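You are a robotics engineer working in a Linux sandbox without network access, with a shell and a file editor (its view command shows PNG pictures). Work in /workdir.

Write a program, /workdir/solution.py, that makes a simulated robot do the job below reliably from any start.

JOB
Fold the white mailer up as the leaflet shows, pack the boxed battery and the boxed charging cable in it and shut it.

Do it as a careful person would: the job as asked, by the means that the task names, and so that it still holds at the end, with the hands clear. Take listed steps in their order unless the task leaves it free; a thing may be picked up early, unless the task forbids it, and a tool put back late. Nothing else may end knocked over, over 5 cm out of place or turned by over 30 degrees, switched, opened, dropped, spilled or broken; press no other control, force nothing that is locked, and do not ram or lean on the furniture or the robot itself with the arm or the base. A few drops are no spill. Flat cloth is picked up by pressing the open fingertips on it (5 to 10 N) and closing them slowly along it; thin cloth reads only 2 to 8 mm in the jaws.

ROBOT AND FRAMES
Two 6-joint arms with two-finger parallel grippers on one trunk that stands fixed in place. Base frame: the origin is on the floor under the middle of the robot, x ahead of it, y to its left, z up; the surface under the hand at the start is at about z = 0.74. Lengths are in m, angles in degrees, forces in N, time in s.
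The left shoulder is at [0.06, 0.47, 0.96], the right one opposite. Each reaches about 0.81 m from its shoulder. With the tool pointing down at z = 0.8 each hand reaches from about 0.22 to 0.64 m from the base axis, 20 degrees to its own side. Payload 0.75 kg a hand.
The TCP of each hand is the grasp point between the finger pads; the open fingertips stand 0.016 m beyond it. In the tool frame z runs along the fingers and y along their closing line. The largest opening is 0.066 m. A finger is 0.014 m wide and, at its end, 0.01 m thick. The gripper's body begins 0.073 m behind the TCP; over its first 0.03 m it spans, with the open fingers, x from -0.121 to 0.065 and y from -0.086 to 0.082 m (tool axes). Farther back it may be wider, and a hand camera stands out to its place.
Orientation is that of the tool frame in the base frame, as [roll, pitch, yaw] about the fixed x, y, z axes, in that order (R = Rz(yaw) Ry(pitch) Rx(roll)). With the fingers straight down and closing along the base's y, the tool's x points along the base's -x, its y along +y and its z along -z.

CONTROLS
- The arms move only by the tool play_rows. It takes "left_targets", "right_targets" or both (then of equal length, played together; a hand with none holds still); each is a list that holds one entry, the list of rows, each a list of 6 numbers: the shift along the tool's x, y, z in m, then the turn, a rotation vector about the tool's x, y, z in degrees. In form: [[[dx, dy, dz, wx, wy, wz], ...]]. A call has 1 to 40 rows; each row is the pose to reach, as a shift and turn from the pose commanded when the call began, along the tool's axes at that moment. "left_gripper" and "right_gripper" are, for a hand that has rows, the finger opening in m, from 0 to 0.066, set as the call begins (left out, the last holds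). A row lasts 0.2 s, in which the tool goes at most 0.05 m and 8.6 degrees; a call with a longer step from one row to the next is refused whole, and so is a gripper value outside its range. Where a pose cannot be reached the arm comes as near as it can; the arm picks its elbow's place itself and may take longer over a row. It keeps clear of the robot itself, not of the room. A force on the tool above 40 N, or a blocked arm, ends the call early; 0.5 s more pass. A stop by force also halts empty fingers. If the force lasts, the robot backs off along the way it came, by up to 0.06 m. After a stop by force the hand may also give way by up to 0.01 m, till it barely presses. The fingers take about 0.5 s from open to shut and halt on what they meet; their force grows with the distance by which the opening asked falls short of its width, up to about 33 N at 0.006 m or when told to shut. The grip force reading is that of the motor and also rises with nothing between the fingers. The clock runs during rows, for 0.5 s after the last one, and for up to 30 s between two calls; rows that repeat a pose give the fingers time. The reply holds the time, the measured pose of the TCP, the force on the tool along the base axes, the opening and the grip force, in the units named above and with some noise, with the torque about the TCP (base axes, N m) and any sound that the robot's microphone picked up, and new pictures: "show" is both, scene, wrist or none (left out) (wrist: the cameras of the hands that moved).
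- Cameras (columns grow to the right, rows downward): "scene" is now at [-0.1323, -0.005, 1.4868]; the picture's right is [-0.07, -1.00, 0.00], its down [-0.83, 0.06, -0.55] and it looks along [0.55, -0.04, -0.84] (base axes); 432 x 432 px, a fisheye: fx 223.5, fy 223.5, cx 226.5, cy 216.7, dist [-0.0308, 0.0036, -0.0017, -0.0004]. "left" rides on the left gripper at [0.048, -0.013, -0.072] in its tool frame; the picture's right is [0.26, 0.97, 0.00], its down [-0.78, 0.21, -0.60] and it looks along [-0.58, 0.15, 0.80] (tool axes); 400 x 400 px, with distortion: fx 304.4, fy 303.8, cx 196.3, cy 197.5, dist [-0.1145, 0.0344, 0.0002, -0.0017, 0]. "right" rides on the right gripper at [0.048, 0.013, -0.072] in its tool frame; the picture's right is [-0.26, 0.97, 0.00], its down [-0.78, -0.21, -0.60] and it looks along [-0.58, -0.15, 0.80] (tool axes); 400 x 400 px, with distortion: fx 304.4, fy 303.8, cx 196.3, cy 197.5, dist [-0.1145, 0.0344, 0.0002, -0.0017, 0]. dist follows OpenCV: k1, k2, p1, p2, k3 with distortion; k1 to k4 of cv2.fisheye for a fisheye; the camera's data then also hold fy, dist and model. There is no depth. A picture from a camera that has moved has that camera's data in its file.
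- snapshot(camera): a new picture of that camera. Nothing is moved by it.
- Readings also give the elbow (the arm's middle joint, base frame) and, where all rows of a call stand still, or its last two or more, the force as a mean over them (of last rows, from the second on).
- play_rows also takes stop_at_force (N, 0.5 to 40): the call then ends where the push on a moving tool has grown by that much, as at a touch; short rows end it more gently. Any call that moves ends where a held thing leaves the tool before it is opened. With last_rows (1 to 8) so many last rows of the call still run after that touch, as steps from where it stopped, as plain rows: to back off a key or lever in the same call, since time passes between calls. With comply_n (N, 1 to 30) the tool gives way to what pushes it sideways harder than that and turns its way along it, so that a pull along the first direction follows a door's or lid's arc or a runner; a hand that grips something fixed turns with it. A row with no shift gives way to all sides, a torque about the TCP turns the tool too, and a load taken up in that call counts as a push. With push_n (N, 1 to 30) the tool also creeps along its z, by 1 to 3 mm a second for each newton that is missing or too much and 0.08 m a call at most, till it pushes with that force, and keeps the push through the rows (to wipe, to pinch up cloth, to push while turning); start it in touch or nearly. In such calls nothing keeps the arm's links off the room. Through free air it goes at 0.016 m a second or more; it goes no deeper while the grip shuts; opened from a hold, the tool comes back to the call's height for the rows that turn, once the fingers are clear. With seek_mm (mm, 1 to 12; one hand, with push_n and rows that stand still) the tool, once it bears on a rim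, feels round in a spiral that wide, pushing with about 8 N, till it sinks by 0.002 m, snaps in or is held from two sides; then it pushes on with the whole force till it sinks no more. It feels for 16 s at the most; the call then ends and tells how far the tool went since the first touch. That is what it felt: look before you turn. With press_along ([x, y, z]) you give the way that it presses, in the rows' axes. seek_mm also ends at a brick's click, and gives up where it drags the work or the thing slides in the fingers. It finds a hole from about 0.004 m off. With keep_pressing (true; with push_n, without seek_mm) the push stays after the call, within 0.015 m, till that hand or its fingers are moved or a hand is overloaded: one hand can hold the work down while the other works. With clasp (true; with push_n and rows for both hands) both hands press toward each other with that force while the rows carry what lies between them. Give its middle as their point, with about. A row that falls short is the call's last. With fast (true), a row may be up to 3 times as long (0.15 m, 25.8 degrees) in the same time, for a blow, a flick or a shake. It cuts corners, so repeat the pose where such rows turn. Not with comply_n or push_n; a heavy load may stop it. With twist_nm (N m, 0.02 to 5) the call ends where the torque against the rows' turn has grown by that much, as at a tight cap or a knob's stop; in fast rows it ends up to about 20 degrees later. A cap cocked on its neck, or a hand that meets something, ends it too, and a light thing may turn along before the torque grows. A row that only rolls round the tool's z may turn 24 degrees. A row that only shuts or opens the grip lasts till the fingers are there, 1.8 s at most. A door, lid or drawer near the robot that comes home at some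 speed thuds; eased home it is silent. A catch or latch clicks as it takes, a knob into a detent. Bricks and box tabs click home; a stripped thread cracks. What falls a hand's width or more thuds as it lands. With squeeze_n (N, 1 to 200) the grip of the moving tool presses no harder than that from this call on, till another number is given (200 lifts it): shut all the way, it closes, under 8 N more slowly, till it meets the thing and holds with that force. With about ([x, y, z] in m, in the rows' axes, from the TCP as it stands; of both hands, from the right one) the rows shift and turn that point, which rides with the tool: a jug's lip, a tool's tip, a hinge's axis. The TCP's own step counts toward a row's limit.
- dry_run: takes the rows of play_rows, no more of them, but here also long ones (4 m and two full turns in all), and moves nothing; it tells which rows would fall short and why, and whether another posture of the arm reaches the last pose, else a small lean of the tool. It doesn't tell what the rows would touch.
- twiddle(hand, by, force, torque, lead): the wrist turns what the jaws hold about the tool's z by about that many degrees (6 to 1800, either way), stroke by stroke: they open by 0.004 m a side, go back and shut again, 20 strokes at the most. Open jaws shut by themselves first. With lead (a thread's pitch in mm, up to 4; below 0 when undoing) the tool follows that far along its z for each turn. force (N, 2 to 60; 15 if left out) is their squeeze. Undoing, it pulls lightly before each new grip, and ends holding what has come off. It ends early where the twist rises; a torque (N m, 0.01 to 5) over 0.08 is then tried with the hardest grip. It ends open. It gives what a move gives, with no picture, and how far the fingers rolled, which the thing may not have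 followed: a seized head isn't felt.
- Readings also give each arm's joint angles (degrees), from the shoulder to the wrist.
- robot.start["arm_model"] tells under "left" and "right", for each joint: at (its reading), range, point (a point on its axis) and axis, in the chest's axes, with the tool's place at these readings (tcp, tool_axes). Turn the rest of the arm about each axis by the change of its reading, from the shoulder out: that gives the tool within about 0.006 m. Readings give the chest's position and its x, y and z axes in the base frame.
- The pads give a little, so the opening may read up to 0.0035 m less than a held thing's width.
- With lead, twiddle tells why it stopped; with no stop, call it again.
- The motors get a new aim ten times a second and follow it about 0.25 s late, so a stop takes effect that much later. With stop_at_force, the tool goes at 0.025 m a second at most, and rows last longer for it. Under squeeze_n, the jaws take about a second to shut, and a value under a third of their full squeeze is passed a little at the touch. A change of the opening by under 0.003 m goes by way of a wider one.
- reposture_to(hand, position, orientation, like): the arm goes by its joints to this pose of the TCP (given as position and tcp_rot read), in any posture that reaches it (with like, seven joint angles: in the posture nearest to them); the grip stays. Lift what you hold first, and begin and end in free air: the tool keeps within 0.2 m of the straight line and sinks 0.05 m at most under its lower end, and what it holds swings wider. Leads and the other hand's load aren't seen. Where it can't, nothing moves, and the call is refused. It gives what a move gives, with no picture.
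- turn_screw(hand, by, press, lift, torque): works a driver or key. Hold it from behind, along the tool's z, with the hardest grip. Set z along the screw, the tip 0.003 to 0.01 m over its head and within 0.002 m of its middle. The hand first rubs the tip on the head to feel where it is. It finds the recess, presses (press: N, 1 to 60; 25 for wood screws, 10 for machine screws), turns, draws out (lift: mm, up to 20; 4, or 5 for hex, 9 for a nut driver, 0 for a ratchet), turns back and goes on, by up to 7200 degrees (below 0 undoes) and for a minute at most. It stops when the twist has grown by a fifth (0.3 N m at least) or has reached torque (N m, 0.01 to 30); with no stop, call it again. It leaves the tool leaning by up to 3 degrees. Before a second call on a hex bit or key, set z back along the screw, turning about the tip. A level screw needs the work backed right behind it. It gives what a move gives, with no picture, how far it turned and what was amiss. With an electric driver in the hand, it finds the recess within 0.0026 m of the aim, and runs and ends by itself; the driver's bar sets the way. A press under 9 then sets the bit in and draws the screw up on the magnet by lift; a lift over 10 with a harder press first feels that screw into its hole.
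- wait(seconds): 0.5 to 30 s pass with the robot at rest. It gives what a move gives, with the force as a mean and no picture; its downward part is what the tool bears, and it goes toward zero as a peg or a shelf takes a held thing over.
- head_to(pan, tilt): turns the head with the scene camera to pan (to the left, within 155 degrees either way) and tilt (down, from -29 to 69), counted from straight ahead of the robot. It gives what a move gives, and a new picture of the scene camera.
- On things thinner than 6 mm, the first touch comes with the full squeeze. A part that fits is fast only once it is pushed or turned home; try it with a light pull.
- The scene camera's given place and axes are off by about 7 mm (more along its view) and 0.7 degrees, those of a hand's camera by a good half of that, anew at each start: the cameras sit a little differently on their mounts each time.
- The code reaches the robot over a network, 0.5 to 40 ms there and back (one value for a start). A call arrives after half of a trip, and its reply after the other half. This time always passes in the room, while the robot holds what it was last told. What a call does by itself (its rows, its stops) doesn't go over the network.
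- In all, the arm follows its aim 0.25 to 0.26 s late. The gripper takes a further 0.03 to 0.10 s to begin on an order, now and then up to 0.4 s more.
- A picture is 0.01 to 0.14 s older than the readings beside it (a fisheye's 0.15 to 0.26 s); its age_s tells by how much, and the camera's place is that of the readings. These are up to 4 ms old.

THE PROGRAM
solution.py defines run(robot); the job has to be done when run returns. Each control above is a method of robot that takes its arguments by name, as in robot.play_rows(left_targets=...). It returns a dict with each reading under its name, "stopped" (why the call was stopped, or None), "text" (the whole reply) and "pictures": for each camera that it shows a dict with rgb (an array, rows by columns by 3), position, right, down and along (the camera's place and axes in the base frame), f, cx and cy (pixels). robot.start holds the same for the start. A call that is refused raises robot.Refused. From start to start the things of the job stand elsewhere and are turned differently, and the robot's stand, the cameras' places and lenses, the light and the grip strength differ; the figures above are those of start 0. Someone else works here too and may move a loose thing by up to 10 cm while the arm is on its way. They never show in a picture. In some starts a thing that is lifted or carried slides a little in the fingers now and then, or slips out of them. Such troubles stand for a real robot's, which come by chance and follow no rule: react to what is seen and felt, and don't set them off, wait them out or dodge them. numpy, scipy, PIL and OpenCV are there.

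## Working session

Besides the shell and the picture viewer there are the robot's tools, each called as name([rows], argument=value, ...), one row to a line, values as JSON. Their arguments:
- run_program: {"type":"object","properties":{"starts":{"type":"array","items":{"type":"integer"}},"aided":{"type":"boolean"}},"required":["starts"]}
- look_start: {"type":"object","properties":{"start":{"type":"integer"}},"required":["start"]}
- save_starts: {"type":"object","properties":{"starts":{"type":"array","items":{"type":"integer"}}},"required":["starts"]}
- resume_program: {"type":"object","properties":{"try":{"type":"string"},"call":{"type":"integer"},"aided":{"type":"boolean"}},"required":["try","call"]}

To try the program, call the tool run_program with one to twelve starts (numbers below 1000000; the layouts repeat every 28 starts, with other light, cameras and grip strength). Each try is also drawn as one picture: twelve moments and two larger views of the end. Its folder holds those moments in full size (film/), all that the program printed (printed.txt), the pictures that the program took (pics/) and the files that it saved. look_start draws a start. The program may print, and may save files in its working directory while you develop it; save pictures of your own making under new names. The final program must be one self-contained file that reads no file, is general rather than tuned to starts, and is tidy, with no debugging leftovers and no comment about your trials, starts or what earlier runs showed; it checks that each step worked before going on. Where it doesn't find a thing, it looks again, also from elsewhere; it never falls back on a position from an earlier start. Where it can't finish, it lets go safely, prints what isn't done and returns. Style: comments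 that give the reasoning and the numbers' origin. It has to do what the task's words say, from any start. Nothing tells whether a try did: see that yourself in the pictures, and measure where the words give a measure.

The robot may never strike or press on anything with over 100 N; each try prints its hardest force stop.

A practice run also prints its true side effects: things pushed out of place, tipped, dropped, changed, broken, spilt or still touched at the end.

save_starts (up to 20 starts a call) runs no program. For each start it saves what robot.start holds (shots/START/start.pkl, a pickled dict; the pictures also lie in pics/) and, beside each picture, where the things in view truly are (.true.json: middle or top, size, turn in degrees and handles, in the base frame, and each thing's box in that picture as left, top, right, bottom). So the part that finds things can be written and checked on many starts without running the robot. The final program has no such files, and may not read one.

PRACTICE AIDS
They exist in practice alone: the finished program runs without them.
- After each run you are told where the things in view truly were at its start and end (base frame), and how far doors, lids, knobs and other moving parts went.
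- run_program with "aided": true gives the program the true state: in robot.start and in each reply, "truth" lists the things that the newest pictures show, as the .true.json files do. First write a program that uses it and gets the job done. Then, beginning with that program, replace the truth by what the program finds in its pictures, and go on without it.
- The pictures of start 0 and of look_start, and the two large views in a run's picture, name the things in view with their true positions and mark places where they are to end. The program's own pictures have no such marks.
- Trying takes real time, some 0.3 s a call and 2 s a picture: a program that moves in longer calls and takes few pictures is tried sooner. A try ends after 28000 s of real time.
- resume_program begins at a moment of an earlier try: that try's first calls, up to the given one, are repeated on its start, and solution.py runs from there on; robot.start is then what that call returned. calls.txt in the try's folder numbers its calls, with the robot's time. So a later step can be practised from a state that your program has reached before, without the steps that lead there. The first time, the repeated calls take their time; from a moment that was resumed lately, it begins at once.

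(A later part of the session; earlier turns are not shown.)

```bash
cd /workdir; cat m/eye.py
```

```text
# ---------------------------------------------------------------- cameras
def camera_in_hand(h):
    """The hand camera's place and axes, as the robot's description gives them."""
    return TCP @ pose([48, 13 * h, -72], turn(Z * (90 + 14.8 * h)) @ turn(X * -36.55))


def hand_camera(h, q, zero, mount):
    return fk(h, q + zero) @ camera_in_hand(h) @ twist(mount)


def looking(h, eye, at, spin):
    """Pose of the hand that puts its camera at eye, with the point `at` in the picture's upper part, above the fingers."""
    along = unit(np.array(at) - eye)
    right = unit(np.cross(along, [0.01, 0.02, 1]))
    R = np.c_[right, np.cross(along, right), along] @ turn(Z * spin) @ turn(X * -7)
    return pose(eye, R) @ inv(camera_in_hand(h))


class View:
    """A picture and the pose of the camera that took it."""

    def __init__(self, picture, camera=None):
        self.rgb = picture['rgb'].astype(np.float32)
        self.smooth = cv2.GaussianBlur(self.rgb, (0, 0), 0.8) + 1
        self.K = np.array([[picture['f'], 0, picture['cx']], [0, picture['fy'], picture['cy']], [0, 0, 1]])
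        self.dist, self.fisheye = np.array(picture['dist'], float), picture['model'] == 'fisheye'
        if camera is None:
            u, _, v = np.linalg.svd(np.c_[picture['right'], picture['down'], picture['along']])
            camera = pose(np.array(picture['position']) * 1000, u @ v)
        self.camera = camera

    def project(self, P, camera=None):
        """The pixels of points in the base frame, by OpenCV's lens models."""
        x, y, z = np.moveaxis(apply(inv(self.camera if camera is None else camera), P), -1, 0)
        k = self.dist
        if self.fisheye:
            r = np.hypot(x, y) + 1e-9
            t = np.arctan2(r, z)
            scale = t * np.polyval(np.r_[k[3::-1], 1], t * t) / r
            u, v = x * scale, y * scale
        else:
            a, b = x / np.maximum(z, 0.1), y / np.maximum(z, 0.1)
            r2 = np.minimum(a * a + b * b, 2)
            scale = np.polyval([k[4], k[1], k[0], 1], r2)
            u = a * scale + 2 * k[2] * a * b + k[3] * (r2 + 2 * a * a)
            v = b * scale + 2 * k[3] * a * b + k[2] * (r2 + 2 * b * b)
        return np.stack([u, v], -1) * np.diag(self.K)[:2] + self.K[:2, 2]

    def from_above(self, xs, ys, z):
        """The level plane at height z as it would look from straight above."""
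        gx, gy = np.meshgrid(xs, ys, indexing='ij')
        return sample(self.rgb, self.project(np.stack([gx, gy, np.full(gx.shape, z)], -1)))


def sample(image, uv):
    uv = np.asarray(uv, np.float32)
    grid = uv if uv.ndim == 3 else uv[None]
    return cv2.remap(image, grid[..., 0], grid[..., 1], cv2.INTER_LINEAR).reshape(uv.shape[:-1] + image.shape[2:])


def rim_of(outline, step):
    """Points at even steps along an outline."""
    return np.array([a + (b - a) * t for a, b in zip(outline, np.roll(outline, -1, 0))
                     for t in np.linspace(0, 1, int(np.linalg.norm(b - a) / step) + 1, endpoint=False)])


PANEL_RIMS = {name: rim_of(panel[3], 5) for name, panel in PANELS.items()}


def mailer_faces(view, T, folds):
    """The rim of each panel's face toward the camera."""
    faces = []
    for name, F in frames(folds).items():
        side = np.sign(apply(inv(T @ F), view.camera[:3, 3])[2])
        faces.append(apply(T @ F, PANEL_RIMS[name] + side * CARD / 2 * Z))
    return faces


def cover(view, faces, scale=1):
    """The mask of the pixels that the faces cover."""
    mask = np.zeros(np.array(view.rgb.shape[:2]) * scale, np.uint8)
    for face in faces:
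        cv2.fillPoly(mask, [np.round(((view.project(face) + 0.5) * scale - 0.5) * 16).astype(np.int32)], 1, shift=4)
    return mask


def silhouette(view, faces):
    """Which of the faces' rim points lie on the silhouette, and the outward normals there."""
    normals, straight = [], []
    for face in faces:
        uv = view.project(face)
        ahead, behind = np.roll(face, -1, 0) - face, face - np.roll(face, 1, 0)
        straight.append(np.linalg.norm(ahead - behind, axis=1) < 0.01)
        along = np.roll(uv, -1, 0) - np.roll(uv, 1, 0)
        sense = np.sign(cv2.contourArea(uv.astype(np.float32), True))
        normals.append(sense * along[:, ::-1] * [1, -1] / (np.linalg.norm(along, axis=1)[:, None] + 1e-9))
    P, normal, mask = np.concatenate(faces), np.concatenate(normals), cover(view, faces, 3)
    uv = view.project(P)
    inner, near, far = (sample(mask, (uv + normal * d + 0.5) * 3 - 0.5) for d in (-3, 0.9, 4))
    seen = (uv > 4).all(1) & (uv < len(view.rgb) - 5).all(1) & (apply(inv(view.camera), P)[:, 2] > 30)
    keep = np.flatnonzero(np.concatenate(straight) & seen & (inner > near + far))
    return keep, normal[keep]


def trace(colour, uv, normal, reach):
    """How far along each normal the thing's colour ends, to a fraction of a pixel; nan where it does not. An edge counts
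    only with the thing's colour on its inside and the ground's on its outside, so fingers that hide it do no harm."""
    s = np.arange(-reach - 3, reach + 3.1, 0.5)
    score, inside, outside = np.moveaxis(sample(colour, uv[:, None] + normal[:, None] * s[:, None]), -1, 0)
    drop = score[:, 4:-8] - score[:, 8:-4]
    peak = (drop >= np.roll(drop, 1, 1)) & (drop >= np.roll(drop, -1, 1)) & (inside[:, :-12] > 0.5) & (outside[:, 12:] > 0.5)
    peak[:, [0, -1]] = False
    i, k = np.arange(len(uv)), np.clip((drop * peak).argmax(1), 1, drop.shape[1] - 2)
    a, b, c = drop[i, k - 1], drop[i, k], drop[i, k + 1]
    return np.where(peak[i, k] & (b > 2), s[k + 6] + 0.25 * (a - c) / np.minimum(a - 2 * b + c, -1e-6), np.nan)


# x: the parameters; doubt: their standard errors; share: the part of the visible silhouette that lies within 1.5 pixels of
# an edge; index, edge, normal: those points, their edges and the silhouette's normals in the picture.
Fit = namedtuple('Fit', 'x doubt share index edge normal')


def fit_outline(view, colour, model, spread, reaches):
    """Finds the parameters x for which the faces model(x) show the silhouette in the picture. spread: how far each
    parameter may be off; reaches: how many pixels to search for edges in each round. Returns a Fit or None."""
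    spread = np.array(spread, float)
    x = np.zeros(len(spread))
    for reach in reaches:
        faces = model(x)
        index, normal = silhouette(view, faces)
        if len(index) < 8:
            return None
        uv = view.project(np.concatenate(faces)[index])
        offset = trace(colour, uv, normal, reach)
        found = ~np.isnan(offset)
        expected = (found | (sample(colour, uv - 3 * normal)[:, 1:].sum(1) * sample(colour, uv + 3 * normal)[:, 1:].sum(1) > 0.5)).sum()
        index, normal, uv, offset = index[found], normal[found], uv[found], offset[found]
        if len(index) < 8:
            return None
        slope = np.array([((view.project(np.concatenate(model(x + 0.01 * e))[index]) - uv) * normal).sum(1) * 100
                          for e in np.eye(len(x))]).T
        # Reweighted least squares: far edges count less and less. 2.5 pixels is taken as an edge's error, which is
        # generous, since neighbouring points err alike.
        step, prior = np.zeros(len(x)), (2.5 / spread) ** 2
        for scale in np.geomspace(reach, reach / 5, 8):
            weight = 1 / (1 + ((offset - slope @ step) / scale) ** 2)
            stiffness = slope.T * weight @ slope + np.diag(prior)
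            step = np.linalg.solve(stiffness, slope.T * weight @ offset - prior * x)
        x = x + step
    good = abs(offset - slope @ step) < 1.5
    return Fit(x, 2.5 * np.sqrt(np.diag(np.linalg.inv(stiffness))), good.sum() / expected,
               index[good], (uv + normal * offset[:, None])[good], normal[good])


def card_colour(view, faces):
    """Per pixel: a score that is positive on card and negative on wood, whether it is card, whether it is wood. White card
    is told by its ratio of blue to red, taken relative to the wood around it, as the cameras' casts differ."""
    red, _, blue = np.moveaxis(view.smooth, -1, 0)
    mask = cover(view, faces)
    around = cv2.dilate(mask, np.ones((61, 61))) > 0
    beside = around & (mask == 0)
    if beside.sum() < 500:
        return np.zeros_like(view.smooth)
    light = red / np.percentile(red[around], 95)
    lit = light > 0.3
    wood, card = np.percentile(np.where(lit, blue / red, 1)[beside], 15), np.percentile((blue / red)[around & lit], 85)
    # Card in the shade takes on the wood's colour, so the threshold comes nearer to the wood's where it is dark. Dark
    # pixels (the hands) and very blue ones (cloth, print) are neither card nor wood.
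    score = blue - (wood + 0.02 + 0.12 * light) * red
    return np.dstack([score, lit & (score > 0) & (blue / red < card + 0.2), lit & (score < 0)]).astype(np.float32)


def best_match(scores, cell, corner, kernels_at, yaws):
    """Slides and turns stencils over maps of the table. Returns the best score and its place."""
    best = (-np.inf, None)
    for yaw in yaws:
        match = sum(cv2.filter2D(np.float32(score), -1, np.float32(kernel), borderType=cv2.BORDER_CONSTANT)
                    for score, kernel in zip(scores, kernels_at(yaw)))
        i, j = np.unravel_index(match.argmax(), match.shape)
        if match[i, j] > best[0]:
            best = (match[i, j], np.array([corner[0] + i * cell, corner[1] + j * cell, yaw], float))
    return best


def stencil(outlines, yaw, cell, size):
    """The outlines, turned by yaw and filled, on a grid with their origin in its middle."""
    shape = np.zeros((2 * size + 1, 2 * size + 1), np.uint8)
    for outline in outlines:
        corners = apply(pose(R=turn(Z * yaw)), outline)[:, 1::-1] / cell + size
        cv2.fillPoly(shape, [np.round(corners * 16).astype(np.int32)], 1, shift=4)
    return shape


def card_map(view, xs, ys):
    """The table from above: 1 on white card, -1 on wood, 0 on anything else."""
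    red, _, blue = np.moveaxis(view.from_above(xs, ys, TABLE) + 1, -1, 0)
    middle = np.outer((xs > 250) & (xs < 550), abs(ys) < 350)
    lit = red > 0.55 * np.percentile(red[middle], 70)
    wood, white = np.percentile((blue / red)[middle & lit], [25, 92])
    return np.clip((blue / red - (wood + white) / 2) / (white - wood) * 3, -1, 1) * lit * (blue / red < white + 0.2)


def find_mailer(view, folds, near, yaws):
    """Score and rough place of the best match for the mailer: card within its outline, wood around it. Standing panels are
    drawn as the camera sees them against the table when the mailer is near the given point."""
    cell, eye = 4, view.camera[:3, 3]
    xs, ys = np.arange(0, 850, cell), np.arange(-550, 550, cell)

    def kernel(yaw):
        faces = mailer_faces(view, mailer_pose([*near, yaw]), folds)
        shape = stencil([eye + (P - eye) * (TABLE - eye[2]) / (P[:, 2:] - eye[2]) - [*near, 0] for P in faces], 0, cell, 78)
        around, rim = cv2.dilate(shape, np.ones((11, 11))) - shape, shape - cv2.erode(shape, np.ones((11, 11)))
        return [(rim / rim.sum() + 0.5 * shape / shape.sum() - 1.5 * around / around.sum()) / 3]
    return best_match([card_map(view, xs, ys)], cell, (xs[0], ys[0]), kernel, yaws)


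def table_edge(view):
    """The x at which the table's wood begins."""
    xs, ys = np.arange(170, 560, 2), np.arange(-340, 340, 4)
    wood = (card_map(view, xs, ys) < -0.5).mean(1)
    return xs[np.argmax(wood > 0.3)]


def fit_mailer(view, place, folds, guesses, reaches):
    """The mailer's place and fold angles in a picture: (place, folds, fit), or None. The expected folds compete with that
    one of the guesses which covers most card and least wood, so a fold that has failed is noticed."""
    def faces(at, angles):
        return mailer_faces(view, mailer_pose(at), angles)

    def refine(start):
        def state(x):
            return place + x[:3], {**start, **{name: start[name] + a for name, a in zip(loose, x[3:])}}
        # Flat and locked panels have no freedom, and the head's camera is too coarse for the angles of the others.
        loose = [name for name, angle in start.items() if angle not in (0, 90) and not view.fisheye]
        fit = fit_outline(view, colour, lambda x: faces(*state(x)), [8, 8, 3] + [3] * len(loose), reaches)
        return fit and (*state(fit.x), fit)
    colour = card_colour(view, faces(place, folds))
    found = refine(folds)
    if guesses:
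        vote, at = colour[..., 1] - colour[..., 2], found[0] if found and found[2].share > 0.5 else place
        other = refine(max(({**folds, **guess} for guess in guesses), key=lambda angles: (cover(view, faces(at, angles)) * vote).sum()))
        if not found or other and other[2].share > found[2].share + 0.02:
            return other
    return found


def balanced(image):
    """Takes the camera's colour cast out by bringing the table's wood to its mean colour (red 1.24, blue 0.7 of green)."""
    red, green, blue = np.moveaxis(image, -1, 0)
    wood = (blue < 0.68 * red) & (red > green) & (red < 1.55 * green) & (red > 0.4 * np.percentile(red, 90))
    if wood.mean() < 0.02:
        return image
    return image * np.float32([1.24, 1, 0.7]) / np.median(image[wood] / green[wood, None], 0)


class Item:
    """One of the two small boxes. hand: the one that takes it; place: where it lies, if known; level: the height that it
    lies on; taken: the hand's pose when it last took it; grasp: the hand's pose in the box's frame."""

    def __init__(self, name, size, hand):
        self.name, self.size, self.hand = name, np.array(size, float), hand
        self.place, self.level, self.taken, self.grasp, self.packed = None, 0, None, None, False
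        w, l, t = self.size * [0.5, 0.5, 1]
        self.corners = np.array([(x, y, z) for z in (0, t) for x, y in ((-w, -l), (w, -l), (w, l), (-w, l))])
        self.rims = [rim_of(self.corners[list(face)], 3) for face in
                     ((0, 1, 2, 3), (4, 5, 6, 7), (0, 1, 5, 4), (1, 2, 6, 5), (2, 3, 7, 6), (3, 0, 4, 7))]

    def faces(self, T=None):
        return [apply(mailer_pose(self.place) if T is None else T, rim) for rim in self.rims]

    def ink(self, image):
        """Positive on the box's own colour: green for the battery, and for the cable an orange that is redder than the
        wood."""
        red, green, blue = np.moveaxis(image, -1, 0)
        if self.name == 'battery':
            return green - np.maximum(1.08 * red, 1.05 * blue)
        return np.minimum(red - 1.95 * green + 0.8 * blue, red - 1.15 * np.maximum(green, blue))

    def colour(self, view):
        """Like card_colour, for this box."""
        score, light = self.ink(balanced(view.smooth)), view.smooth.max(2)
        lit = light > 0.25 * np.percentile(view.smooth[..., 0], 80)
        return np.dstack([score, lit & (score > 0.04 * light), lit & (score < 0)]).astype(np.float32)

    def find(self, view, xs, ys, ruled_out=(), level=0):
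        """Score and rough place of the best match: the box's colour in its outline, a label in its middle and neither its
        colour nor blue around it. That rules out the green and orange parts on the blue phone board."""
        cell = xs[1] - xs[0]
        image = balanced(view.from_above(xs, ys, TABLE + level + self.size[2] * 0.75))
        for x, y, _ in ruled_out:
            image[np.hypot(xs[:, None] - x, ys - y) < 45] = 0
        red, green, blue = np.moveaxis(image + 8, -1, 0)
        score = np.clip((self.ink(image + 8) / (image + 8).max(2) + 0.1) / 0.2, 0, 1)
        bluish = np.clip((blue / red - 1.1) / 0.2, 0, 1) * (blue > green)
        size = int(66 / cell)

        def kernel(yaw):
            label, box, margin, around = (stencil([self.corners[:4] * scale], yaw, cell, size)
                                          for scale in ([0.6, 0.25, 0], [1, 1, 0], [1.15, 1.1, 0], [1.55, 1.35, 0]))
            ink, beside = (box - label) / (box - label).sum(), (around - margin) / (around - margin).sum()
            return ink - (0.6 if view.fisheye else 1) * label / label.sum() - beside, -beside
        return best_match([score, bluish], cell, (xs[0], ys[0]), kernel, range(0, 180, 6))

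    def measure(self, view, near):
        """Its place and the height of its underside over the table from a hand camera's picture, or None."""
        for level in sorted({self.level, 0}, reverse=True):
            score, place = self.find(view, near[0] + np.arange(-160, 160, 2.), near[1] + np.arange(-160, 160, 2.), level=level)
            fit = fit_outline(view, self.colour(view), lambda x: self.faces(shifted(mailer_pose(place + x[:3]), Z * (level + x[3]))),
                              [6, 6, 6, 3], (16, 8, 4, 4))
            audit_item(self, view, score, place, fit)
            if fit and score > 0.15 and fit.share > 0.45 and max(fit.doubt[:3]) < 2 and abs(fit.x[3]) < 9:
                return place + fit.x[:3], level + fit.x[3]
        return None

    def slip(self, view, T):
        """How far it has shifted and turned in the fingers from the pose T, or None if it is not seen there. The jaws leave
        it free mainly along its length and about their closing line."""
        fit = fit_outline(view, self.colour(view), lambda x: self.faces(T @ twist(x)), [1.5, 8, 4, 8, 2, 4], (40, 20, 10, 5))
        audit_held(self, view, T, fit)
        return fit.x if fit and fit.share > 0.4 else None


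def survey_postures(job, h, count=6):
    """Postures in which the hand's camera sees the flat blank, with room to everything and as different in each joint as
    can be, since only then the joints' errors can be told apart."""
    rng, options = np.random.default_rng(3), []
    for _ in range(20000):
        at = apply(mailer_pose(job.place), [rng.uniform(-30, 100) * h, rng.uniform(-20, 120), 0])
        eye = at + rng.uniform([-150, -170, 200], [150, 170, 330])
        T = looking(h, eye, at, rng.uniform(0, 360))
        q = ik(h, T)
        if (joint_room(q) > 6 and T[2, 3] > 850 and T[2, 2] < -0.55 and 250 < T[0, 3] < 500 and abs(q[3]) < 60 and eye[0] > 220
                and job.clearance(h, q, WIDEST) > 50):
            options.append(q)
        if len(options) == 60:
            break
    options, chosen = np.array(options), options[:1]
    while len(chosen) < count:
        apart = np.min([np.linalg.norm((options - q) * [3, 2, 2, 2, 2, 1], axis=1) for q in chosen], 0)
        chosen.append(options[apart.argmax()])
    return sorted(chosen, key=lambda q: q[5])


def blank_edges(view, place, reaches):
    """Points of the flat blank's outline, where the picture shows them and the outline's normals there."""
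    T = mailer_pose(place)
    faces = mailer_faces(view, T, {})

    def model(x):
        return [apply(view.camera @ twist(x) @ inv(view.camera), face) for face in faces]
    fit = fit_outline(view, card_colour(view, faces), model, [10, 10, 10, 3, 3, 3], reaches)
    if fit and fit.share > 0.65 and len(fit.index) > 40:
        return apply(inv(T), np.concatenate(faces))[fit.index], fit.edge, fit.normal
    return None


def calibrate(job):
    """Finds the errors of the joint readings and of the cameras' seats together with the blank's place, by fitting the
    blank's known outline in six pictures from each hand. Returns that place, or None if the pictures disagree."""
    rig, place, shots = job.rig, job.place, []
    for h in HANDS:
        for q in survey_postures(job, h):
            shots.append((h, View(job.travel(h, fk(h, q), show='wrist')['pictures'][NAME[h]]), rig.read_joints(h)))
        job.park(h)
    # Expected errors: 1.5 degrees a joint add up to the 2 to 6 degrees that the robot's description gives for the hand; it
    # gives about 4 mm and 0.4 degrees for the camera.
    spread, x = np.tile([1.5] * 6 + [3, 3, 5, 0.4, 0.4, 0.4], 2), np.zeros(27)

    def camera(x, h, q):
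        return hand_camera(h, q, *x[:24].reshape(2, 2, 6)[HANDS.index(h)])

    def errors(x):
        return np.concatenate([x[:24] / spread * 1.5] + [
            ((view.project(apply(mailer_pose(place + x[24:]), P), camera(x, h, q)) - edge) * normal).sum(1)
            for h, view, q, (P, edge, normal) in good])
    for reaches in ((40, 30, 20, 10, 5, 3), (20, 10, 5, 3)):
        good = []
        for h, view, q in shots:
            view.camera = camera(x, h, q)
            edges = blank_edges(view, place + x[24:], reaches)
            good += [(h, view, q, edges)] if edges else []
        if not good:
            return None
        fit = least_squares(errors, x, loss='soft_l1', f_scale=0.7)
        x = fit.x
        say('calibrated', len(good), np.median(abs(fit.fun)).round(2), place + x[24:])
    # The edges are good to 0.3 pixels; twice that is left over only if the blank was moved or mistaken.
    if min(sum(shot[0] == h for shot in good) for h in HANDS) < 4 or np.median(abs(fit.fun)) > 0.7:
        return None
    for h, (zero, mount) in zip(HANDS, x[:24].reshape(2, 2, 6)):
        rig.arm[h].zero, rig.arm[h].mount = zero, mount
    return place + x[24:]
```

```bash
cd /workdir; cat m/job.py m/main.py m/dev.py
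```

```text
# ---------------------------------------------------------------- the job
# At this tilt the head's camera sees the whole table.
HEAD_TILT = 56
# The front and the top of the platform that the arms stand on, as measured on it. The robot refuses poses within 20 mm
# of it. The leaflet stands beyond x = 630 and leans away.
PLATFORM = 172, 826


class Job:
    """What is known of the mailer and the boxes, and moves in the mailer's frame. home: the mailer's working place."""

    def __init__(self, robot):
        self.rig = Rig(robot)
        self.place, self.home, self.folds = None, None, dict.fromkeys(PANELS, 0)
        # Width, length and height as measured on the boxes; the width is what the jaws close on.
        self.items = [Item('battery', (52, 84, 16), RIGHT), Item('cable', (46, 80, 18), LEFT)]
        self.scene_error = np.eye(4)

    def world(self, T):
        return mailer_pose(self.place) @ np.array(T)

    def where(self, h):
        """The hand's true pose in the mailer's frame."""
        return inv(mailer_pose(self.place)) @ self.rig.tip(h)

    def aim(self, h):
        return inv(mailer_pose(self.place)) @ self.rig.arm[h].aim()

    def move(self, targets, **options):
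        return self.rig.move({h: self.world(T) for h, T in targets.items()}, **options)

    def cloud(self):
        """Points all over the mailer, in the base frame."""
        F = frames(self.folds)
        return np.concatenate([apply(mailer_pose(self.place) @ F[name], P) for name, P in PANEL_POINTS.items()])

    def clearance(self, h, q, opening, cloud=None):
        """The hand's room to the other hand, the robot's platform, the leaflet and its joint limits.
        With a cloud of points, also to these and of the fingers to the table."""
        T = fk(h, q + self.rig.arm[h].zero)
        fingers, body = hand_points(T, opening)
        P, told = np.r_[fingers, body], apply(fk(h, q), BODY_POINTS)
        other = np.concatenate(hand_points(self.rig.arm[-h].aim(), self.rig.arm[-h].opening))
        room = min(np.min(hand_distance(T, opening, other)) - 3, body[:, 2].min() - TABLE - 10,
                   2 * (np.hypot(*np.maximum(told[:, ::2] - PLATFORM, 0).T).min() - 15),
                   (630 + 0.3 * np.clip(P[:, 2] - TABLE, 0, None) - P[:, 0]).min(), 10 * joint_room(q) + 20)
        return room if cloud is None else min(room, np.min(hand_distance(T, opening, cloud), initial=room), fingers[:, 2].min() - TABLE)

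    def room(self, h, T, opening, cloud=None):
        return self.clearance(h, ik(h, T) - self.rig.arm[h].zero, opening, cloud)

    def travel(self, h, T, opening=None, **options):
        """Through free air to a pose in the base frame: by the shortest way over poses backed off from both ends and above
        the parking place. Legs are checked only when a shortest way uses them."""
        arm = self.rig.arm[h]
        opening = arm.opening if opening is None else opening
        cloud = np.concatenate([self.cloud()] + [item.faces()[1] for item in self.items if item.place is not None])
        if opening < arm.opening:
            self.rig.grip({h: opening}, rest=1)
        start, goal = arm.q, arm.joints(T)
        ends = [self.clearance(h, q, arm.opening, cloud) for q in (start, goal)]

        def free(a, b):
            for q in np.linspace(a, b, int(abs(b - a).max() / 3) + 3)[1:]:
                tip = fk(h, q)
                # 25 mm of room, but less near the ends, which lie close to the work.
                need = min(25, *(room - 3 + 0.15 * gap(tip, fk(h, end))[0] for room, end in zip(ends, (start, goal))))
                if self.clearance(h, q, arm.opening, cloud) < need:
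                    return False
            return True

        def backed(T):
            poses = [shifted(T, d * way) for d in (40, 90, 150) for way in (-T[:3, 2], Z, unit(Z - h * Y), -h * Y)]
            return [q for q in (ik(h, P) - arm.zero for P in poses) if joint_room(q) > 0]
        nodes = np.array([start, goal] + backed(arm.aim()) + backed(T)
                         + [ik(h, PARK[h]) * [1, 1, 1, 1, 1, 0] + [0, 0, 0, 0, 0, a] for a in (-140, -45, 50, 140)])
        cost, checked = abs((nodes[:, None] - nodes) * [3, 3, 3, 1, 1, 0.7]).max(2) + 10, set()
        while True:
            length, before = dijkstra(cost, indices=0, return_predecessors=True)
            if np.isinf(length[1]):
                raise Failed(f'no free way for the {NAME[h]} hand')
            route = [1]
            while route[0]:
                route.insert(0, before[route[0]])
            for a, b in zip(route, route[1:]):
                if (a, b) not in checked and not free(nodes[a], nodes[b]):
                    cost[a, b] = cost[b, a] = np.inf
                    break
                checked.add((a, b))
            else:
                break
        reply = self.rig.swing({h: list(nodes[route[1:]])}, **options)
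        if opening > arm.opening:
            self.rig.grip({h: opening}, rest=1)
        return reply

    def approach(self, h, T, opening, way=Z * 25):
        """To the point from which the pose T is to be entered."""
        self.travel(h, self.world(shifted(T, way)), opening)

    def hold(self, h, x, y, lean, opening=0, force=12):
        """Presses the fingertips on the flat card. Open, they also keep it from turning."""
        R = tilt(h, *lean)
        T = pose([h * x, y, CARD + tip_reach(R, Z, opening)], R)
        self.approach(h, T, opening)
        self.move({h: [shifted(T, Z * 8), shifted(T, Z * 3), T]}, step=8, rest=0)
        self.rig.press(h, -force * Z)

    def let_go(self, h, way=Z * 25):
        self.rig.press(h, 0 * Z)
        self.move({h: shifted(self.aim(h), way)})

    def park(self, *hands):
        for h in hands:
            if gap(self.rig.arm[h].aim(), PARK[h])[0] > 1:
                self.travel(h, PARK[h])

    def scene(self):
        view = View(self.rig.call('snapshot', camera='scene')['pictures']['scene'])
        view.camera = self.scene_error @ view.camera
        return view

    def scenes(self):
        """Pictures of the head's camera: straight ahead and, for as long as more are asked for, turned aside."""
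        yield self.scene()
        for pan in (20, -20):
            self.rig.call('head_to', pan=pan, tilt=50)
            view = self.scene()
            self.rig.call('head_to', pan=0, tilt=HEAD_TILT)
            yield view

    def sight(self, guesses=()):
        """Finds the mailer anywhere on the table with the head's camera, to a few mm."""
        near, yaws = ((350, 0), range(-180, 180, 3)) if self.place is None else (self.place[:2], self.place[2] + np.arange(-45, 46, 3))
        for view in self.scenes():
            for guess in [{}, *guesses[::len(guesses) // 5 + 1]]:
                folds = {**self.folds, **guess}
                score, place = find_mailer(view, folds, near, yaws)
                found = fit_mailer(view, place, folds, [], (5, 3, 2))
                say('sight', round(score, 2), found and (found[0], round(found[2].share, 2)))
                if found and score > 0.35 and found[2].share > 0.6:
                    self.place, self.folds = found[:2]
                    return
        raise Failed('the mailer is not to be seen')

    def look(self, h, guesses=()):
        """Measures the mailer's place and its folds with hand h's camera, to 1 or 2 mm, and returns the picture. It tries
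        two viewpoints, and both again after a search with the head."""
        expected = self.place
        for attempt, (x, y, z, spin) in enumerate([(130, -40, 185, 150), (150, -20, 215, 165)] * 2):
            if attempt == 2:
                self.sight(guesses)
                # Twice the head camera's error: the step then has to begin anew, from the working place.
                if any(abs(self.place - expected) > [20, 20, 10]):
                    raise Failed('the mailer has been moved')
            self.travel(h, self.world(pose([h * x, y, z], tilt(h, 0, 0, spin))), WIDEST)
            view = self.rig.view(h)
            found = fit_mailer(view, self.place, self.folds, guesses, (24, 12, 6, 3))
            found = audit_look(self, h, view, guesses, found)
            if found and found[2].share > 0.55 and max(found[2].doubt[:3]) < 2:
                self.place, self.folds = found[:2]
                return view
        raise Failed('the mailer does not look as it should')


# ---------------------------------------------------------------- the whole job
def withdraw(job):
    """Lets go of whatever the hands hold, a box where it was taken, and takes them out of the way."""
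    rig = job.rig
    for h in HANDS:
        try:
            rig.resync(h)
            for item in job.items:
                if item.hand == h and item.place is None and item.taken is not None and holds(job, item):
                    job.travel(h, shifted(item.taken, Z * 28))
                    rig.move({h: item.taken}, step=8)
                    release(job, item)
            if rig.arm[h].opening == 0 and rig.width(h) > 0.4:
                rig.grip({h: min(rig.width(h) + 20, WIDEST)}, squeeze_n=200)
            T = rig.arm[h].aim()
            if gap(T, PARK[h])[0] > 50:
                rig.move({h: shifted(T, -T[:3, 2] * 45)}, step=8)
        except Failed as trouble:
            print(f'Letting go with the {NAME[h]} hand: {trouble}')
    for h in HANDS:
        try:
            job.park(h)
        except Failed as trouble:
            print(f'Parking the {NAME[h]} hand: {trouble}')


STEPS = [('find the mailer', set_up), ('lay it straight', square_up), ('raise the front wall', raise_front),
         ('raise the back wall', raise_back),
         ('lock the left side', lambda job: fold_side(job, LEFT)), ('lock the right side', lambda job: fold_side(job, RIGHT)),
         ('pack the battery', lambda job: pack(job, job.items[0])), ('pack the cable', lambda job: pack(job, job.items[1])),
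         ('fold the right wing', lambda job: fold_wing(job, RIGHT)), ('fold the left wing', lambda job: fold_wing(job, LEFT)),
         ('bend the tuck flap', bend_tuck), ('shut the lid', shut_lid), ('take the hands away', lambda job: job.park(*HANDS))]


def carry_out(job, title, step):
    """Up to three attempts at a step. Each step begins with a look, so it goes on from whatever state the last one left."""
    for attempt in range(3):
        try:
            if job.home is not None:
                if attempt and job.folds['outer', RIGHT] < 80:
                    clear_way(job)
                bring_home(job)
            step(job)
            return True
        except Failed as trouble:
            print(f'Trying to {title}: {trouble}.')
            note_trouble(job, trouble)
            withdraw(job)
    return False


def run(robot):
    job = Job(robot)
    for done, (title, step) in enumerate(STEPS):
        if not carry_out(job, title, step):
            print('Not done: ' + ', '.join(title for title, _ in STEPS[done:]) + '.')
            return
    print('The mailer is folded, packed and shut.')


import pickle,traceback,time
LOG=[]; TRUTH={}; SEEN={}; LOOKS=[]; DEV=dict(adopt=False,first=0,last=99,resume=None,audit=True)
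def say(*a):
    np.set_printoptions(precision=1,suppress=True,linewidth=250)
    open('out.txt','a').write(' '.join(str(x) for x in a).replace('np.float64','').replace('np.float32','').replace('array','')+'\n')
def note_call(rig,name,r):
    rig.n=getattr(rig,'n',0)+1
    if 'truth' in r and r.get('pictures'): TRUTH['last']=parse_truth(r['truth'])
    LOG.append(dict(n=rig.n,name=name,r={k:v for k,v in r.items() if k!='pictures'},arm={h:dict(a.__dict__) for h,a in rig.arm.items()}))
    extra=[l[:110] for l in r['text'].split('\n') if l.strip() and not l.startswith(('left_','right_','time','chest','head ','taken','stops so far')) and 'joints allow' not in l]
    if extra: say('call',rig.n,extra)
def flat(o):
    if type(o).__name__ in CLS: return ('@obj',type(o).__name__,flat(o.__dict__))
    if isinstance(o,dict): return {k:flat(v) for k,v in o.items()}
    if isinstance(o,list): return [flat(v) for v in o]
    return o
CLS=('Job','Rig','Arm','View','Item')
def unflat(o):
    if isinstance(o,tuple) and len(o)==3 and isinstance(o[0],str) and o[0]=='@obj':
        x=object.__new__(globals()[o[1]]); x.__dict__.update(unflat(o[2])); return x
    if isinstance(o,dict): return {k:unflat(v) for k,v in o.items()}
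    if isinstance(o,list): return [unflat(v) for v in o]
    return o
def ckpt(job,name):
    rb=job.rig.robot; job.rig.robot=None; job.rig.last={k:v for k,v in job.rig.last.items() if k!='pictures'}
    pickle.dump(flat(job),open(f'ck_{name}.pkl','wb')); job.rig.robot=rb
    open(f'ck_{name}.txt','w').write(repr(sig(job.rig.last)))
def sig(r): return [float(r['time_s'])/100]+[float(x) for x in list(r['left_position'])+list(r['right_position'])]
def restore(robot,path):
    job=unflat(pickle.load(open('/workdir/runs/'+path,'rb'))); job.rig.robot=robot
    job.folds={**dict.fromkeys(PANELS,0),**job.folds}
    for i in job.items: i.__dict__.setdefault('packed',DEV['first']>7); i.__dict__.setdefault('taken',None); i.__dict__.setdefault('level',0); i.__dict__.setdefault('hand',i.__dict__.get('side'))
    return job
TN={'front wall':'front','back wall':'back','lid':'lid','tuck flap':'tuck','white mailer':'floor','boxed battery':'battery','boxed charging cable':'cable'}
for _s in HANDS:
    for _a,_b in (('front ear','front ear'),('back ear','back ear'),('lid wing','wing'),('outer wall','outer'),('wall top','top'),('inner wall','inner')): TN[NAME[_s]+' '+_a]=(_b,_s)
def short(n): return n if isinstance(n,str) else NAME[n[1]][0].upper()+''.join(w[0] for w in n[0].split())
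def fmt(folds): return ' '.join(f'{short(n)}={a:.0f}' for n,a in folds.items() if abs(a)>0.9 or n in SEEN)
def parse_truth(things): return {TN.get(x['name'].replace('white mailer ',''),x['name']):x for x in things}
def true_state(job,t):
    folds={n:t[n]['now'] for n in PANELS if n in t and 'now' in t[n]}
    TRUTH.setdefault('folds',{}).update(folds); allf={**job.folds,**TRUTH['folds']}; F=frames(allf)
    known=[n for n in folds if n in ('front','back','lid','tuck') and (PANELS[n][0]=='floor' or PANELS[n][0] in folds) or n[0]=='outer']
    A=np.array([apply(F[n],PANELS[n][1]) for n in known]+([[0,0,0]] if 'floor' in t else []))
    Bw=np.array([t[n]['pivot'] for n in known]+([t['floor']['centre']] if 'floor' in t else []))*1000
    if len(A)<2: return None,folds,allf
    f=lambda x:np.r_[(apply(mailer_pose(x),A)-Bw)[:,:2].ravel(),(x[2]-t['floor']['yaw'])*2 if 'floor' in t else 0]
    p=least_squares(f,job.place).x
    if not job.bias.any() and not any(job.folds.values()): job.bias=job.place-p; say('bias',job.bias); job.bias[2]=0
    return p+job.bias,folds,allf
def gather(job,cams,t=None):
    t=dict(t or {})
    for c in cams:
        r=job.rig.robot.snapshot(camera=c); job.rig.n+=1; t.update(parse_truth(r.get('truth',[])))
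    return t
def aided(job): return 'truth' in job.rig.robot.start
def audit(job,tag,*hands):
    if not aided(job): return say('A',job.rig.n,tag)
    t=gather(job,[NAME[h] for h in hands]+['scene']); p,folds,allf=true_state(job,t)
    new={n:a for n,a in folds.items() if abs(a-SEEN.get(n,999 if abs(a)>1 else 0))>1.5}; SEEN.update(new)
    e=[(job.where(h)[:3,3]-job.aim(h)[:3,3]).round() for h in hands[:1]]
    its=[(i.name,apply(inv(mailer_pose(job.place)),np.array(t[i.name]['centre'])*1000+[*job.bias[:2],0]),round(wrap(t[i.name]['yaw']-job.place[2],180))) for i in job.items if i.name in t and tag=='packed']
    say('T',job.rig.n,tag,'off',None if p is None else p-job.place,*e,*(['tilt',t['floor']['tilt']] if t.get('floor',{}).get('tilt') else []),fmt(new),*its)
def keep(view): return dict(rgb=view.rgb.astype(np.uint8),K=view.K,dist=view.dist,fisheye=view.fisheye,camera=view.camera)
def audit_look(job,h,view,guesses,found):
    rec=dict(kind='look',n=job.rig.n,h=h,view=keep(view),place=job.place,folds=dict(job.folds),guesses=guesses,arm={k:(job.rig.tip(k),job.rig.width(k)) for k in HANDS}); LOOKS.append(rec)
    q=found and f'share {found[2].share:.2f} n {len(found[2].index)} doubt {max(found[2].doubt[:3]):.1f}'
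    if not aided(job): say('L',job.rig.n,q,found and found[0]-job.place,found and fmt(found[1])); return found
    p,folds,allf=true_state(job,gather(job,['scene'],TRUTH['last'])); rec.update(tplace=p,tfolds=allf)
    if p is None: p=job.place
    say('L',job.rig.n,q,'moved',p-job.place,'err',found and found[0]-p,found and ' '.join(f'{short(n)}={folds.get(n,np.nan):.0f}/{a:.0f}' for n,a in found[1].items() if abs(a-folds.get(n,a))>3 or n in (guesses or [{}])[0]))
    if DEV['adopt']: return p,{n:(90 if a==90 and abs(allf.get(n,0)-90)<5 else allf.get(n,a)) for n,a in {**job.folds,**(guesses or [{}])[0]}.items()},Fit(0,np.zeros(3),1,0,0,0)
    return found
def true_item(item):
    t=TRUTH.get('last',{}).get(item.name)
    return t and np.r_[np.array(t['centre'][:2])*1000,t['yaw']]+DEV['job'].bias
def audit_item(item,view,score,place,fit):
    t=true_item(item); LOOKS.append(dict(kind='item',n=DEV['job'].rig.n,name=item.name,view=keep(view),place=place,tplace=t))
    e=place+(fit.x[:3] if fit else 0)-(0 if t is None else t); e[2]=wrap(e[2],180)
    say('I',DEV['job'].rig.n,item.name,f'score {score:.2f}',fit and f'share {fit.share:.2f} n {len(fit.index)} z {fit.x[3]:.1f}','at' if t is None else 'err',e)
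def audit_held(item,view,T,fit):
    job=DEV['job']; t=TRUTH.get('last',{}).get(item.name); h=item.hand
    LOOKS.append(dict(kind='held',n=job.rig.n,name=item.name,view=keep(view),T=T,truth=t,bias=getattr(job,'bias',0)))
    say('H',job.rig.n,item.name,'w',round(job.rig.width(h),1),fit and (round(fit.share,2),fit.x),t and (apply(inv(T),np.array(t['centre'])*1000+[*job.bias[:2],0])-Z*item.size[2]/2,t.get('tilt')))
def check_hands(rig,paths,grip):
    worst=999
    for i in range(0,max(map(len,paths.values()))):
        T={h:fk(h,(paths[h][min(i,len(paths[h])-1)][0] if h in paths else rig.arm[h].q)+rig.arm[h].zero) for h in HANDS}
        if gap(T[LEFT],T[RIGHT])[0]>400: continue
        w={h:(grip or {}).get(h,rig.arm[h].opening) for h in HANDS}
        worst=min(worst,*(np.min(hand_distance(T[h],w[h],np.concatenate(hand_points(T[-h],w[-h])))) for h in HANDS))
    if worst<18: say('HANDS',rig.n+1,round(worst))
def note_trouble(job,e): say('TROUBLE',job.rig.n,repr(e)[:160],[f'{f.name}:{f.lineno}' for f in traceback.extract_tb(e.__traceback__)][1:]); audit(job,'trouble')
def run(robot):
    t0=time.time()
    try:
        if robot.start['time_s']>1:
            import glob
            f=min(sorted(glob.glob('/workdir/runs/*/ck_*.txt'))[::-1],key=lambda f:np.abs(np.array(eval(open(f).read()))-sig(robot.start)).sum())[14:-3]
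            say('resumed',f); DEV['first']=int(f.split('_')[-1][:-1]); DEV['first']-=(f<'075' and DEV['first']>3); job=restore(robot,f+'pkl'); job.rig.last=robot.start
        else: job=Job(robot); job.bias=np.zeros(3)
        DEV['job']=job
        for k,(title,step) in enumerate(STEPS):
            if DEV['first']<=k<=DEV['last']:
                if k: ckpt(job,k)
                say('==',k,title,'call',getattr(job.rig,'n',0),'t',job.rig.last['time_s'],'real',round(time.time()-t0))
                if not carry_out(job,title,step): raise Failed('gave up')
        audit(job,'packed'); ckpt(job,DEV['last']+1); say('== END call',job.rig.n,'t',job.rig.last['time_s'],'real',round(time.time()-t0))
    except Exception as e: say('FAIL',repr(e)[:200],[f'{f.name}:{f.lineno}' for f in traceback.extract_tb(e.__traceback__)][1:])
    finally: pickle.dump(LOG,open('log.pkl','wb')); pickle.dump(LOOKS,open('looks.pkl','wb'))
```

```bash
cd /workdir; sed -n 1,290p m/fold.py
```

```text
# ---------------------------------------------------------------- laying out
def set_up(job):
    """Finds the flat mailer, calibrates the arms and the head's camera on it and chooses its working place."""
    for h in HANDS:
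        job.rig.reposture(h, PARK[h])
    job.rig.call('head_to', pan=0, tilt=HEAD_TILT)
    job.sight()
    for _ in range(3):
        before = job.place
        place = calibrate(job)
        job.sight()
        # The calibration holds only if the blank lay still throughout.
        if place is not None and max(abs(job.place - before)) < 2.5:
            job.scene_error, job.place = mailer_pose(place) @ inv(mailer_pose(job.place)), place
            # Both hands reach all folds with the floor's middle at x = 330 to 375, and folding draws it some 12 mm toward
            # the robot. The finger that lifts the front wall (its edge is at 112) needs 13 mm of table before it.
            job.home = np.array([np.clip(table_edge(job.scene()) + 125, 350, 362), 0, -90.])
            audit(job, f'set up, home {job.home} scene error {place - before}')
            return
    raise Failed('the hand cameras did not make out the flat mailer')


def dragging(job, h, goal):
    """The path of a fingertip that is pressed on the blank on its way to the goal, at the spot with the most room."""
    def path(x, y, side, back):
        R = turn(Z * job.home[2]) @ tilt(h, side, back, 0)
        return [pose(apply(mailer_pose(p), [h * x, y, CARD + tip_reach(R, Z)]), R) for p in np.linspace(job.place, goal, 6)]

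    def merit(poses):
        return min(job.room(h, T, 0) for T in poses[::5] + [shifted(poses[0], Z * 25)])
    paths = [path(*spot, *lean) for lean in ((18, 0), (26, -12), (34, -24)) for spot in ((120, 85), (120, 0), (180, 0), (75, 85))]
    return max(paths, key=lambda poses: min(merit(poses), 40) + min(joint_room(ik(h, T)) for T in poses).clip(max=9) * 10)


def square_up(job):
    """Slides the flat blank to its working place under two fingertips."""
    for attempt in range(8):
        clear_way(job)
        if all(abs(job.place - job.home) < [6, 8, 2.5]):
            return
        start = job.place
        # The fingertips grip the card hardly better than the table does, so a remainder is overshot.
        goal = start + (job.home - start) * (1.25 if attempt else 1)
        paths = {h: dragging(job, h, goal) for h in HANDS}
        for h in HANDS:
            job.travel(h, shifted(paths[h][0], Z * 25), 0)
        job.sight()
        # The fingers come down only if the blank still lies where it did before they set out.
        if max(abs(job.place - start)) < 12:
            job.rig.move({h: [shifted(paths[h][0], Z * z) for z in (8, 3, 0)] for h in HANDS}, step=8)
            job.rig.move({h: paths[h][0] for h in HANDS}, push={h: -5 * Z for h in HANDS}, rest=2)
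            job.rig.move({h: paths[h][1:] for h in HANDS}, step=5)
            job.rig.move({h: [paths[h][-1], shifted(paths[h][-1], Z * 25)] for h in HANDS}, push={h: 0 * Z for h in HANDS})
            job.place = goal
        job.park(*HANDS)
        job.sight()
        audit(job, 'dragged')
    raise Failed('the flat mailer would not slide')


# ---------------------------------------------------------------- folding
def keyed(knots, step=9):
    """Rows at even steps of the first column, interpolated between the knots."""
    knots = np.array(knots, float)
    return [knots[0]] + [k for a, b in zip(knots, knots[1:]) for k in np.linspace(a, b, int(abs(b[0] - a[0]) / step) + 2)[1:]]


def leading(R, p, direction, opening=0):
    """Pose that puts the outer edge of the finger that leads in this direction at p."""
    return pose(p - R[:, 1] * (10 + opening / 2) * np.sign(R[:, 1] @ direction), R)


def lifting(h, name, across, knots, sink=0):
    """Poses along an arc about a panel's hinge, `across` mm along that hinge, with a finger's outer edge leading. knots:
    angle, radius, the hand's three tilt angles."""
    _, hinge, away, _ = PANELS[name]
    return [leading(tilt(h, *lean), hinge + across * abs(np.cross(away, Z)) + radius * (away * cos(angle) + Z * sin(angle))
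                    + CARD / 2 * (away * sin(angle) - Z * cos(angle)) - Z * sink, -away) for angle, radius, *lean in keyed(knots)]


def catch_edge(job, h, name, across, length, lean):
    """The fingertips are too blunt to get under flat card, but one that is pressed against its edge lifts it by friction.
    Puts the finger on the table before the edge of a panel of this length and leaves it pressing on that edge. Returns how
    far under the model's table the finger has to be aimed."""
    def at(angle, radius, sink):
        return lifting(h, name, across, [(angle, length + radius, *lean)], sink)[0]
    job.approach(h, at(0, 8, 0), 0, Z * 15)
    # The edge is only 1.8 mm high, so the table is felt for: aimed 4 mm into it, the finger stops on it.
    job.move({h: at(0, 8, 4)}, step=5)
    sink = at(0, 8, 0)[2, 3] - job.where(h)[2, 3] + 1
    if sink < -6:
        raise Failed('something lies under the finger')
    # Aimed 7 mm past the edge, the soft arm presses a few newtons. A first short lift leaves the crease a little open, so
    # that the edge meets the finger well above its very tip the second time.
    job.move({h: [at(0, 8, sink), at(0, -7, sink)]}, step=3)
    job.move({h: [at(a, -7, sink) for a in (11, 22, 33, 44)]}, step=6, rest=3)
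    audit(job, f'pass1 {name} sink {sink:.1f}', h)
    job.move({h: [at(36, 8, sink), at(18, 9, sink), at(0, 7, sink - 1), at(0, -6, sink - 1)]}, step=6)
    return sink - 1


def pinching(folds, name, x, y, pitch, flip):
    """Pose of a hand that holds a panel at this point of the flat blank, its fingers lying in the panel's plane. pitch: 0
    from the panel's side, 90 from its far end; flip: which finger is on the inside."""
    z = -np.array([np.sign(x) * cos(pitch), sin(pitch), 0])
    return frames(folds)[name] @ pose([x, y, CARD / 2], np.c_[np.cross(Z * flip, z), Z * flip, z])


def pinch(job, h, T, opening, squeeze=200):
    """Shuts the fingers on a panel and tells whether they hold it."""
    job.approach(h, T, opening, -T[:3, 2] * 45)
    job.move({h: T}, step=7)
    job.rig.grip({h: 0}, squeeze_n=squeeze)
    audit(job, f'pinch w{job.rig.width(h):.1f}', -h)
    # Empty jaws read up to 0.2 mm, jaws with card 0.6 mm or more.
    if job.rig.width(h) < 0.4:
        unpinch(job, h)
        return False
    return True


def unpinch(job, h):
    job.rig.grip({h: 26}, squeeze_n=200)
    job.let_go(h, -job.aim(h)[:3, 2] * 45)


def swept(name, angles):
    """Guesses for Job.look: one panel at each of these angles."""
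    return [{name: a} for a in angles]


def raise_front(job):
    """The right hand holds the floor down while a left finger lifts the front wall and bends it over to 150 degrees."""
    h, angles = LEFT, swept('front', range(1, 100, 5))
    job.look(h, angles)
    job.hold(RIGHT, 57, 44, (25, 15, 211), 56)
    for _ in range(4):
        job.look(h, angles)
        if job.folds['front'] > 72:
            # The hinge's stop at 150 degrees allows no more than this at rest.
            job.folds['front'] = min(job.folds['front'], 86)
            return raise_back_ear(job)
        sink = catch_edge(job, h, 'front', -45, 58, (4, 24, 0))
        job.move({h: lifting(h, 'front', -45, [(0, 50, 4, 24, 0), (45, 50, 10, 10, 0), (75, 44, 15, -4, 3)], sink)}, step=5, rest=0)
        over = [(75, 44, 15, -4, 3), (110, 44, 22, -2, 3), (152, 46, 29, 2, 3)]
        job.move({h: lifting(h, 'front', -45, over)}, step=6)
        job.rig.wait(6)
        audit(job, 'front peak', h)
        job.move({h: lifting(h, 'front', -45, over[:0:-1] + [(62, 48, 15, -4, 3)])}, step=8)
        # The ears have met the flat side flaps on the way and stay bent back a little.
        job.folds.update({'front': 86, ('front ear', LEFT): -9, ('front ear', RIGHT): -9})
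        job.let_go(h, np.array([0, -10, 40]))
    raise Failed('the front wall would not come up')


def raise_back_ear(job):
    """The back wall has no free edge, as the lid hangs on it. So its ear is bent up to 62 degrees, to serve as a handle."""
    h, ear = LEFT, ('back ear', LEFT)
    for _ in range(4):
        job.look(h, swept(ear, range(1, 90, 5)))
        if job.folds[ear] > 48:
            return job.let_go(RIGHT)
        sink = catch_edge(job, h, ear, 76, 48.6, (-5, -8, 95))
        job.move({h: lifting(h, ear, 76, [(0, 41, -5, -8, 95), (45, 41, 3, -5, 100), (75, 35, 12, -3, 105),
                                               (112, 36, 24, -1, 110)], sink)}, step=4.5)
        job.rig.wait(5)
        job.move({h: lifting(h, ear, 76, [(112, 36, 24, -1, 110), (40, 40, 20, -1, 110)], sink)}, step=8)
        job.folds[ear] = 62
        job.let_go(h, np.array([-20, 0, 40]))
    raise Failed('an ear of the back wall would not come up')


def raise_back(job):
    """The right hand holds the side flap down while the left one takes the back wall by its ear and bends it over."""
    h, ear = LEFT, ('back ear', LEFT)

    def path(*knots):
        return [pinching({'back': wall, ear: angle}, ear, -88.4 - 28, 53.6 + 46, pitch, -1) for wall, angle, pitch in keyed(knots, 7)]
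    # Wall angle, ear angle and pitch of the fingers. The ear is turned outward as the wall comes over, which keeps the hand
    # off the card. It is aimed 13 degrees past the hinge's stop, since ear and grip give way.
    over = [(70, 28, 41), (105, -40, 40), (163, -70, 29)]
    for _ in range(4):
        job.look(h, swept('back', range(1, 100, 4)))
        if job.folds['back'] > 78:
            return
        job.hold(RIGHT, 180, 0, (24, 0, 0), WIDEST, 17)
        wall = job.folds['back']
        start = (wall, job.folds[ear], np.interp(wall, (0, 70), (23, 41)))
        if pinch(job, h, path(start)[0], 26, 15):
            job.move({h: path(start, *(knot for knot in over if knot[0] > wall))}, step=5)
            job.rig.wait(6)
            audit(job, 'back peak', RIGHT)
            job.move({h: path(*over[:0:-1], (93, 10, 41))}, step=5)
            job.folds.update({'back': 87, ear: -12, ('back ear', RIGHT): -9})
            unpinch(job, h)
        job.let_go(RIGHT)
        job.park(RIGHT)
    raise Failed('the back wall would not come up')


def front_grip(h, x, lean):
    """Pose of a hand that holds the upright front wall 20 mm deep."""
    return pose([h * x, -53.6, 38], tilt(h, lean, 0, 0))


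def hold_front(job, h, x=52, lean=30):
    """Takes the front wall where it leans and sets it upright. Held so, it is the stop that the side wall closes on."""
    T = front_grip(h, x, lean)
    for _ in range(3):
        if pinch(job, h, shifted(T, -Y * 46 * cos(job.folds['front'])), 30):
            job.move({h: T}, step=2)
            job.rig.steady(h)
            job.folds['front'] = 89
            return
        job.look(h)
    raise Failed('the fingers missed the front wall')


def bring_home(job):
    """Puts the mailer back in its working place if it has crept or been moved out of the hands' reach. Once the wings are
    folded, the hands have more room toward the robot."""
    def merit(option):
        h, T, cloud = option[0], front_grip(*option), job.cloud()
        return min(job.room(h, job.world(T), 30, cloud[cloud[:, 2] > TABLE + 65]), job.room(h, mailer_pose(job.home) @ T, 30))
    off = job.place - job.home
    slack = [35, 24, 11] if job.folds['wing', RIGHT] > 60 and off[0] < 0 else [15, 20, 9]
    if np.linalg.norm(off / slack) < 1 or job.folds['lid'] > 30:
        return
    if job.folds['front'] < 60:
        return square_up(job)
    clear_way(job)
    h, x, lean = max(((h, x, lean) for h in HANDS for x, lean in ((52, 30), (52, 12), (24, 6))), key=merit)
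    hold_front(job, h, x, lean)
    job.rig.move({h: [mailer_pose(place) @ job.aim(h) for place in np.linspace(job.place, job.home, 6)]}, step=5)
    job.place = job.home
    unpinch(job, h)
    job.park(h)


def overfold(job, h, name, path, peak, way_in, way_out):
    """Pushes a panel past its place, holds it there till the crease has set and lets it come back. path gives the pushing
    hand's pose at each angle."""
    start = min(job.folds[name] - 18, -22)
    job.approach(h, path(start), 0, way_in)
    job.move({h: [path(a) for a, in keyed([[start], [peak]], 10)]}, step=7)
    job.rig.wait(5)
    audit(job, f'peak {name}', h, -h)
    job.move({h: [path(a) for a, in keyed([[peak], [66]], 10)]}, step=10, rest=0)
    job.move({h: shifted(job.aim(h), way_out)})
    job.folds[name] = 88


def fold_ears(job, h):
    """Folds both ears of one side in. They have to rest at 80 degrees or more, or they block the side wall."""
    # Where on the ear to push, the hand's tilt at the start and at the end, and the angle to aim at.
    for wall, sign, along, up, first, last, peak in (('back', 1, 35, 33, (52, -14, 155), (52, -19, 153), 160),
                                                     ('front', -1, 36, 27, (39, -1, 65), (44, -1, 66), 154)):
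        ear = (wall + ' ear', h)

        def path(a):
            R = tilt(h, *np.add(first, np.subtract(last, first) * max(a, 0) / 147))
            return pushing({wall: np.interp(a, (0, 90), (job.folds[wall], 92)), ear: a}, ear, h * (88.4 + along), sign * (53.6 + up), R)
        overfold(job, h, ear, path, peak, np.array([h * 15, 0, 20]), np.array([h * 25, 0, 25]))


def side(h, outer, top, inner):
    """The fold angles of one side flap."""
    return {('outer', h): outer, ('top', h): top, ('inner', h): inner}


def polar(h, angle, radius, y):
    """A point on an arc about the side wall's hinge."""
    return np.array([h * (90.7 + radius * cos(angle)), y, CARD / 2 + radius * sin(angle)])


def raise_side(job, h):
    """Lifts the side flap by its end, gets the finger under it and sweeps it past upright. It comes back to about 50
    degrees."""
    def sweep(*knots):
        return [leading(tilt(h, *lean), polar(h, a, r, -8), -h * X) for a, r, *lean in keyed(knots)[1:]]
    end = ('inner', h)
    sink = catch_edge(job, h, end, -8, 56.4, (-8, -8, 90))
    job.move({h: lifting(h, end, -8, [(0, 50, -8, -8, 90), (25, 50, 4, -4, 90), (45, 47, 19, 0, 90), (62, 39, 32, 0, 90)], sink)},
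             step=5)
    job.move({h: sweep((23, 88, 32, 0, 90), (60, 88, 36, 0, 88), (108, 88, 44, -4, 82))}, step=8)
    job.rig.wait(4)
    audit(job, 'side peak', h)
    job.move({h: sweep((108, 88, 44, -4, 82), (54, 92, 34, 0, 88), (42, 122, 30, 0, 90))}, step=12)
```

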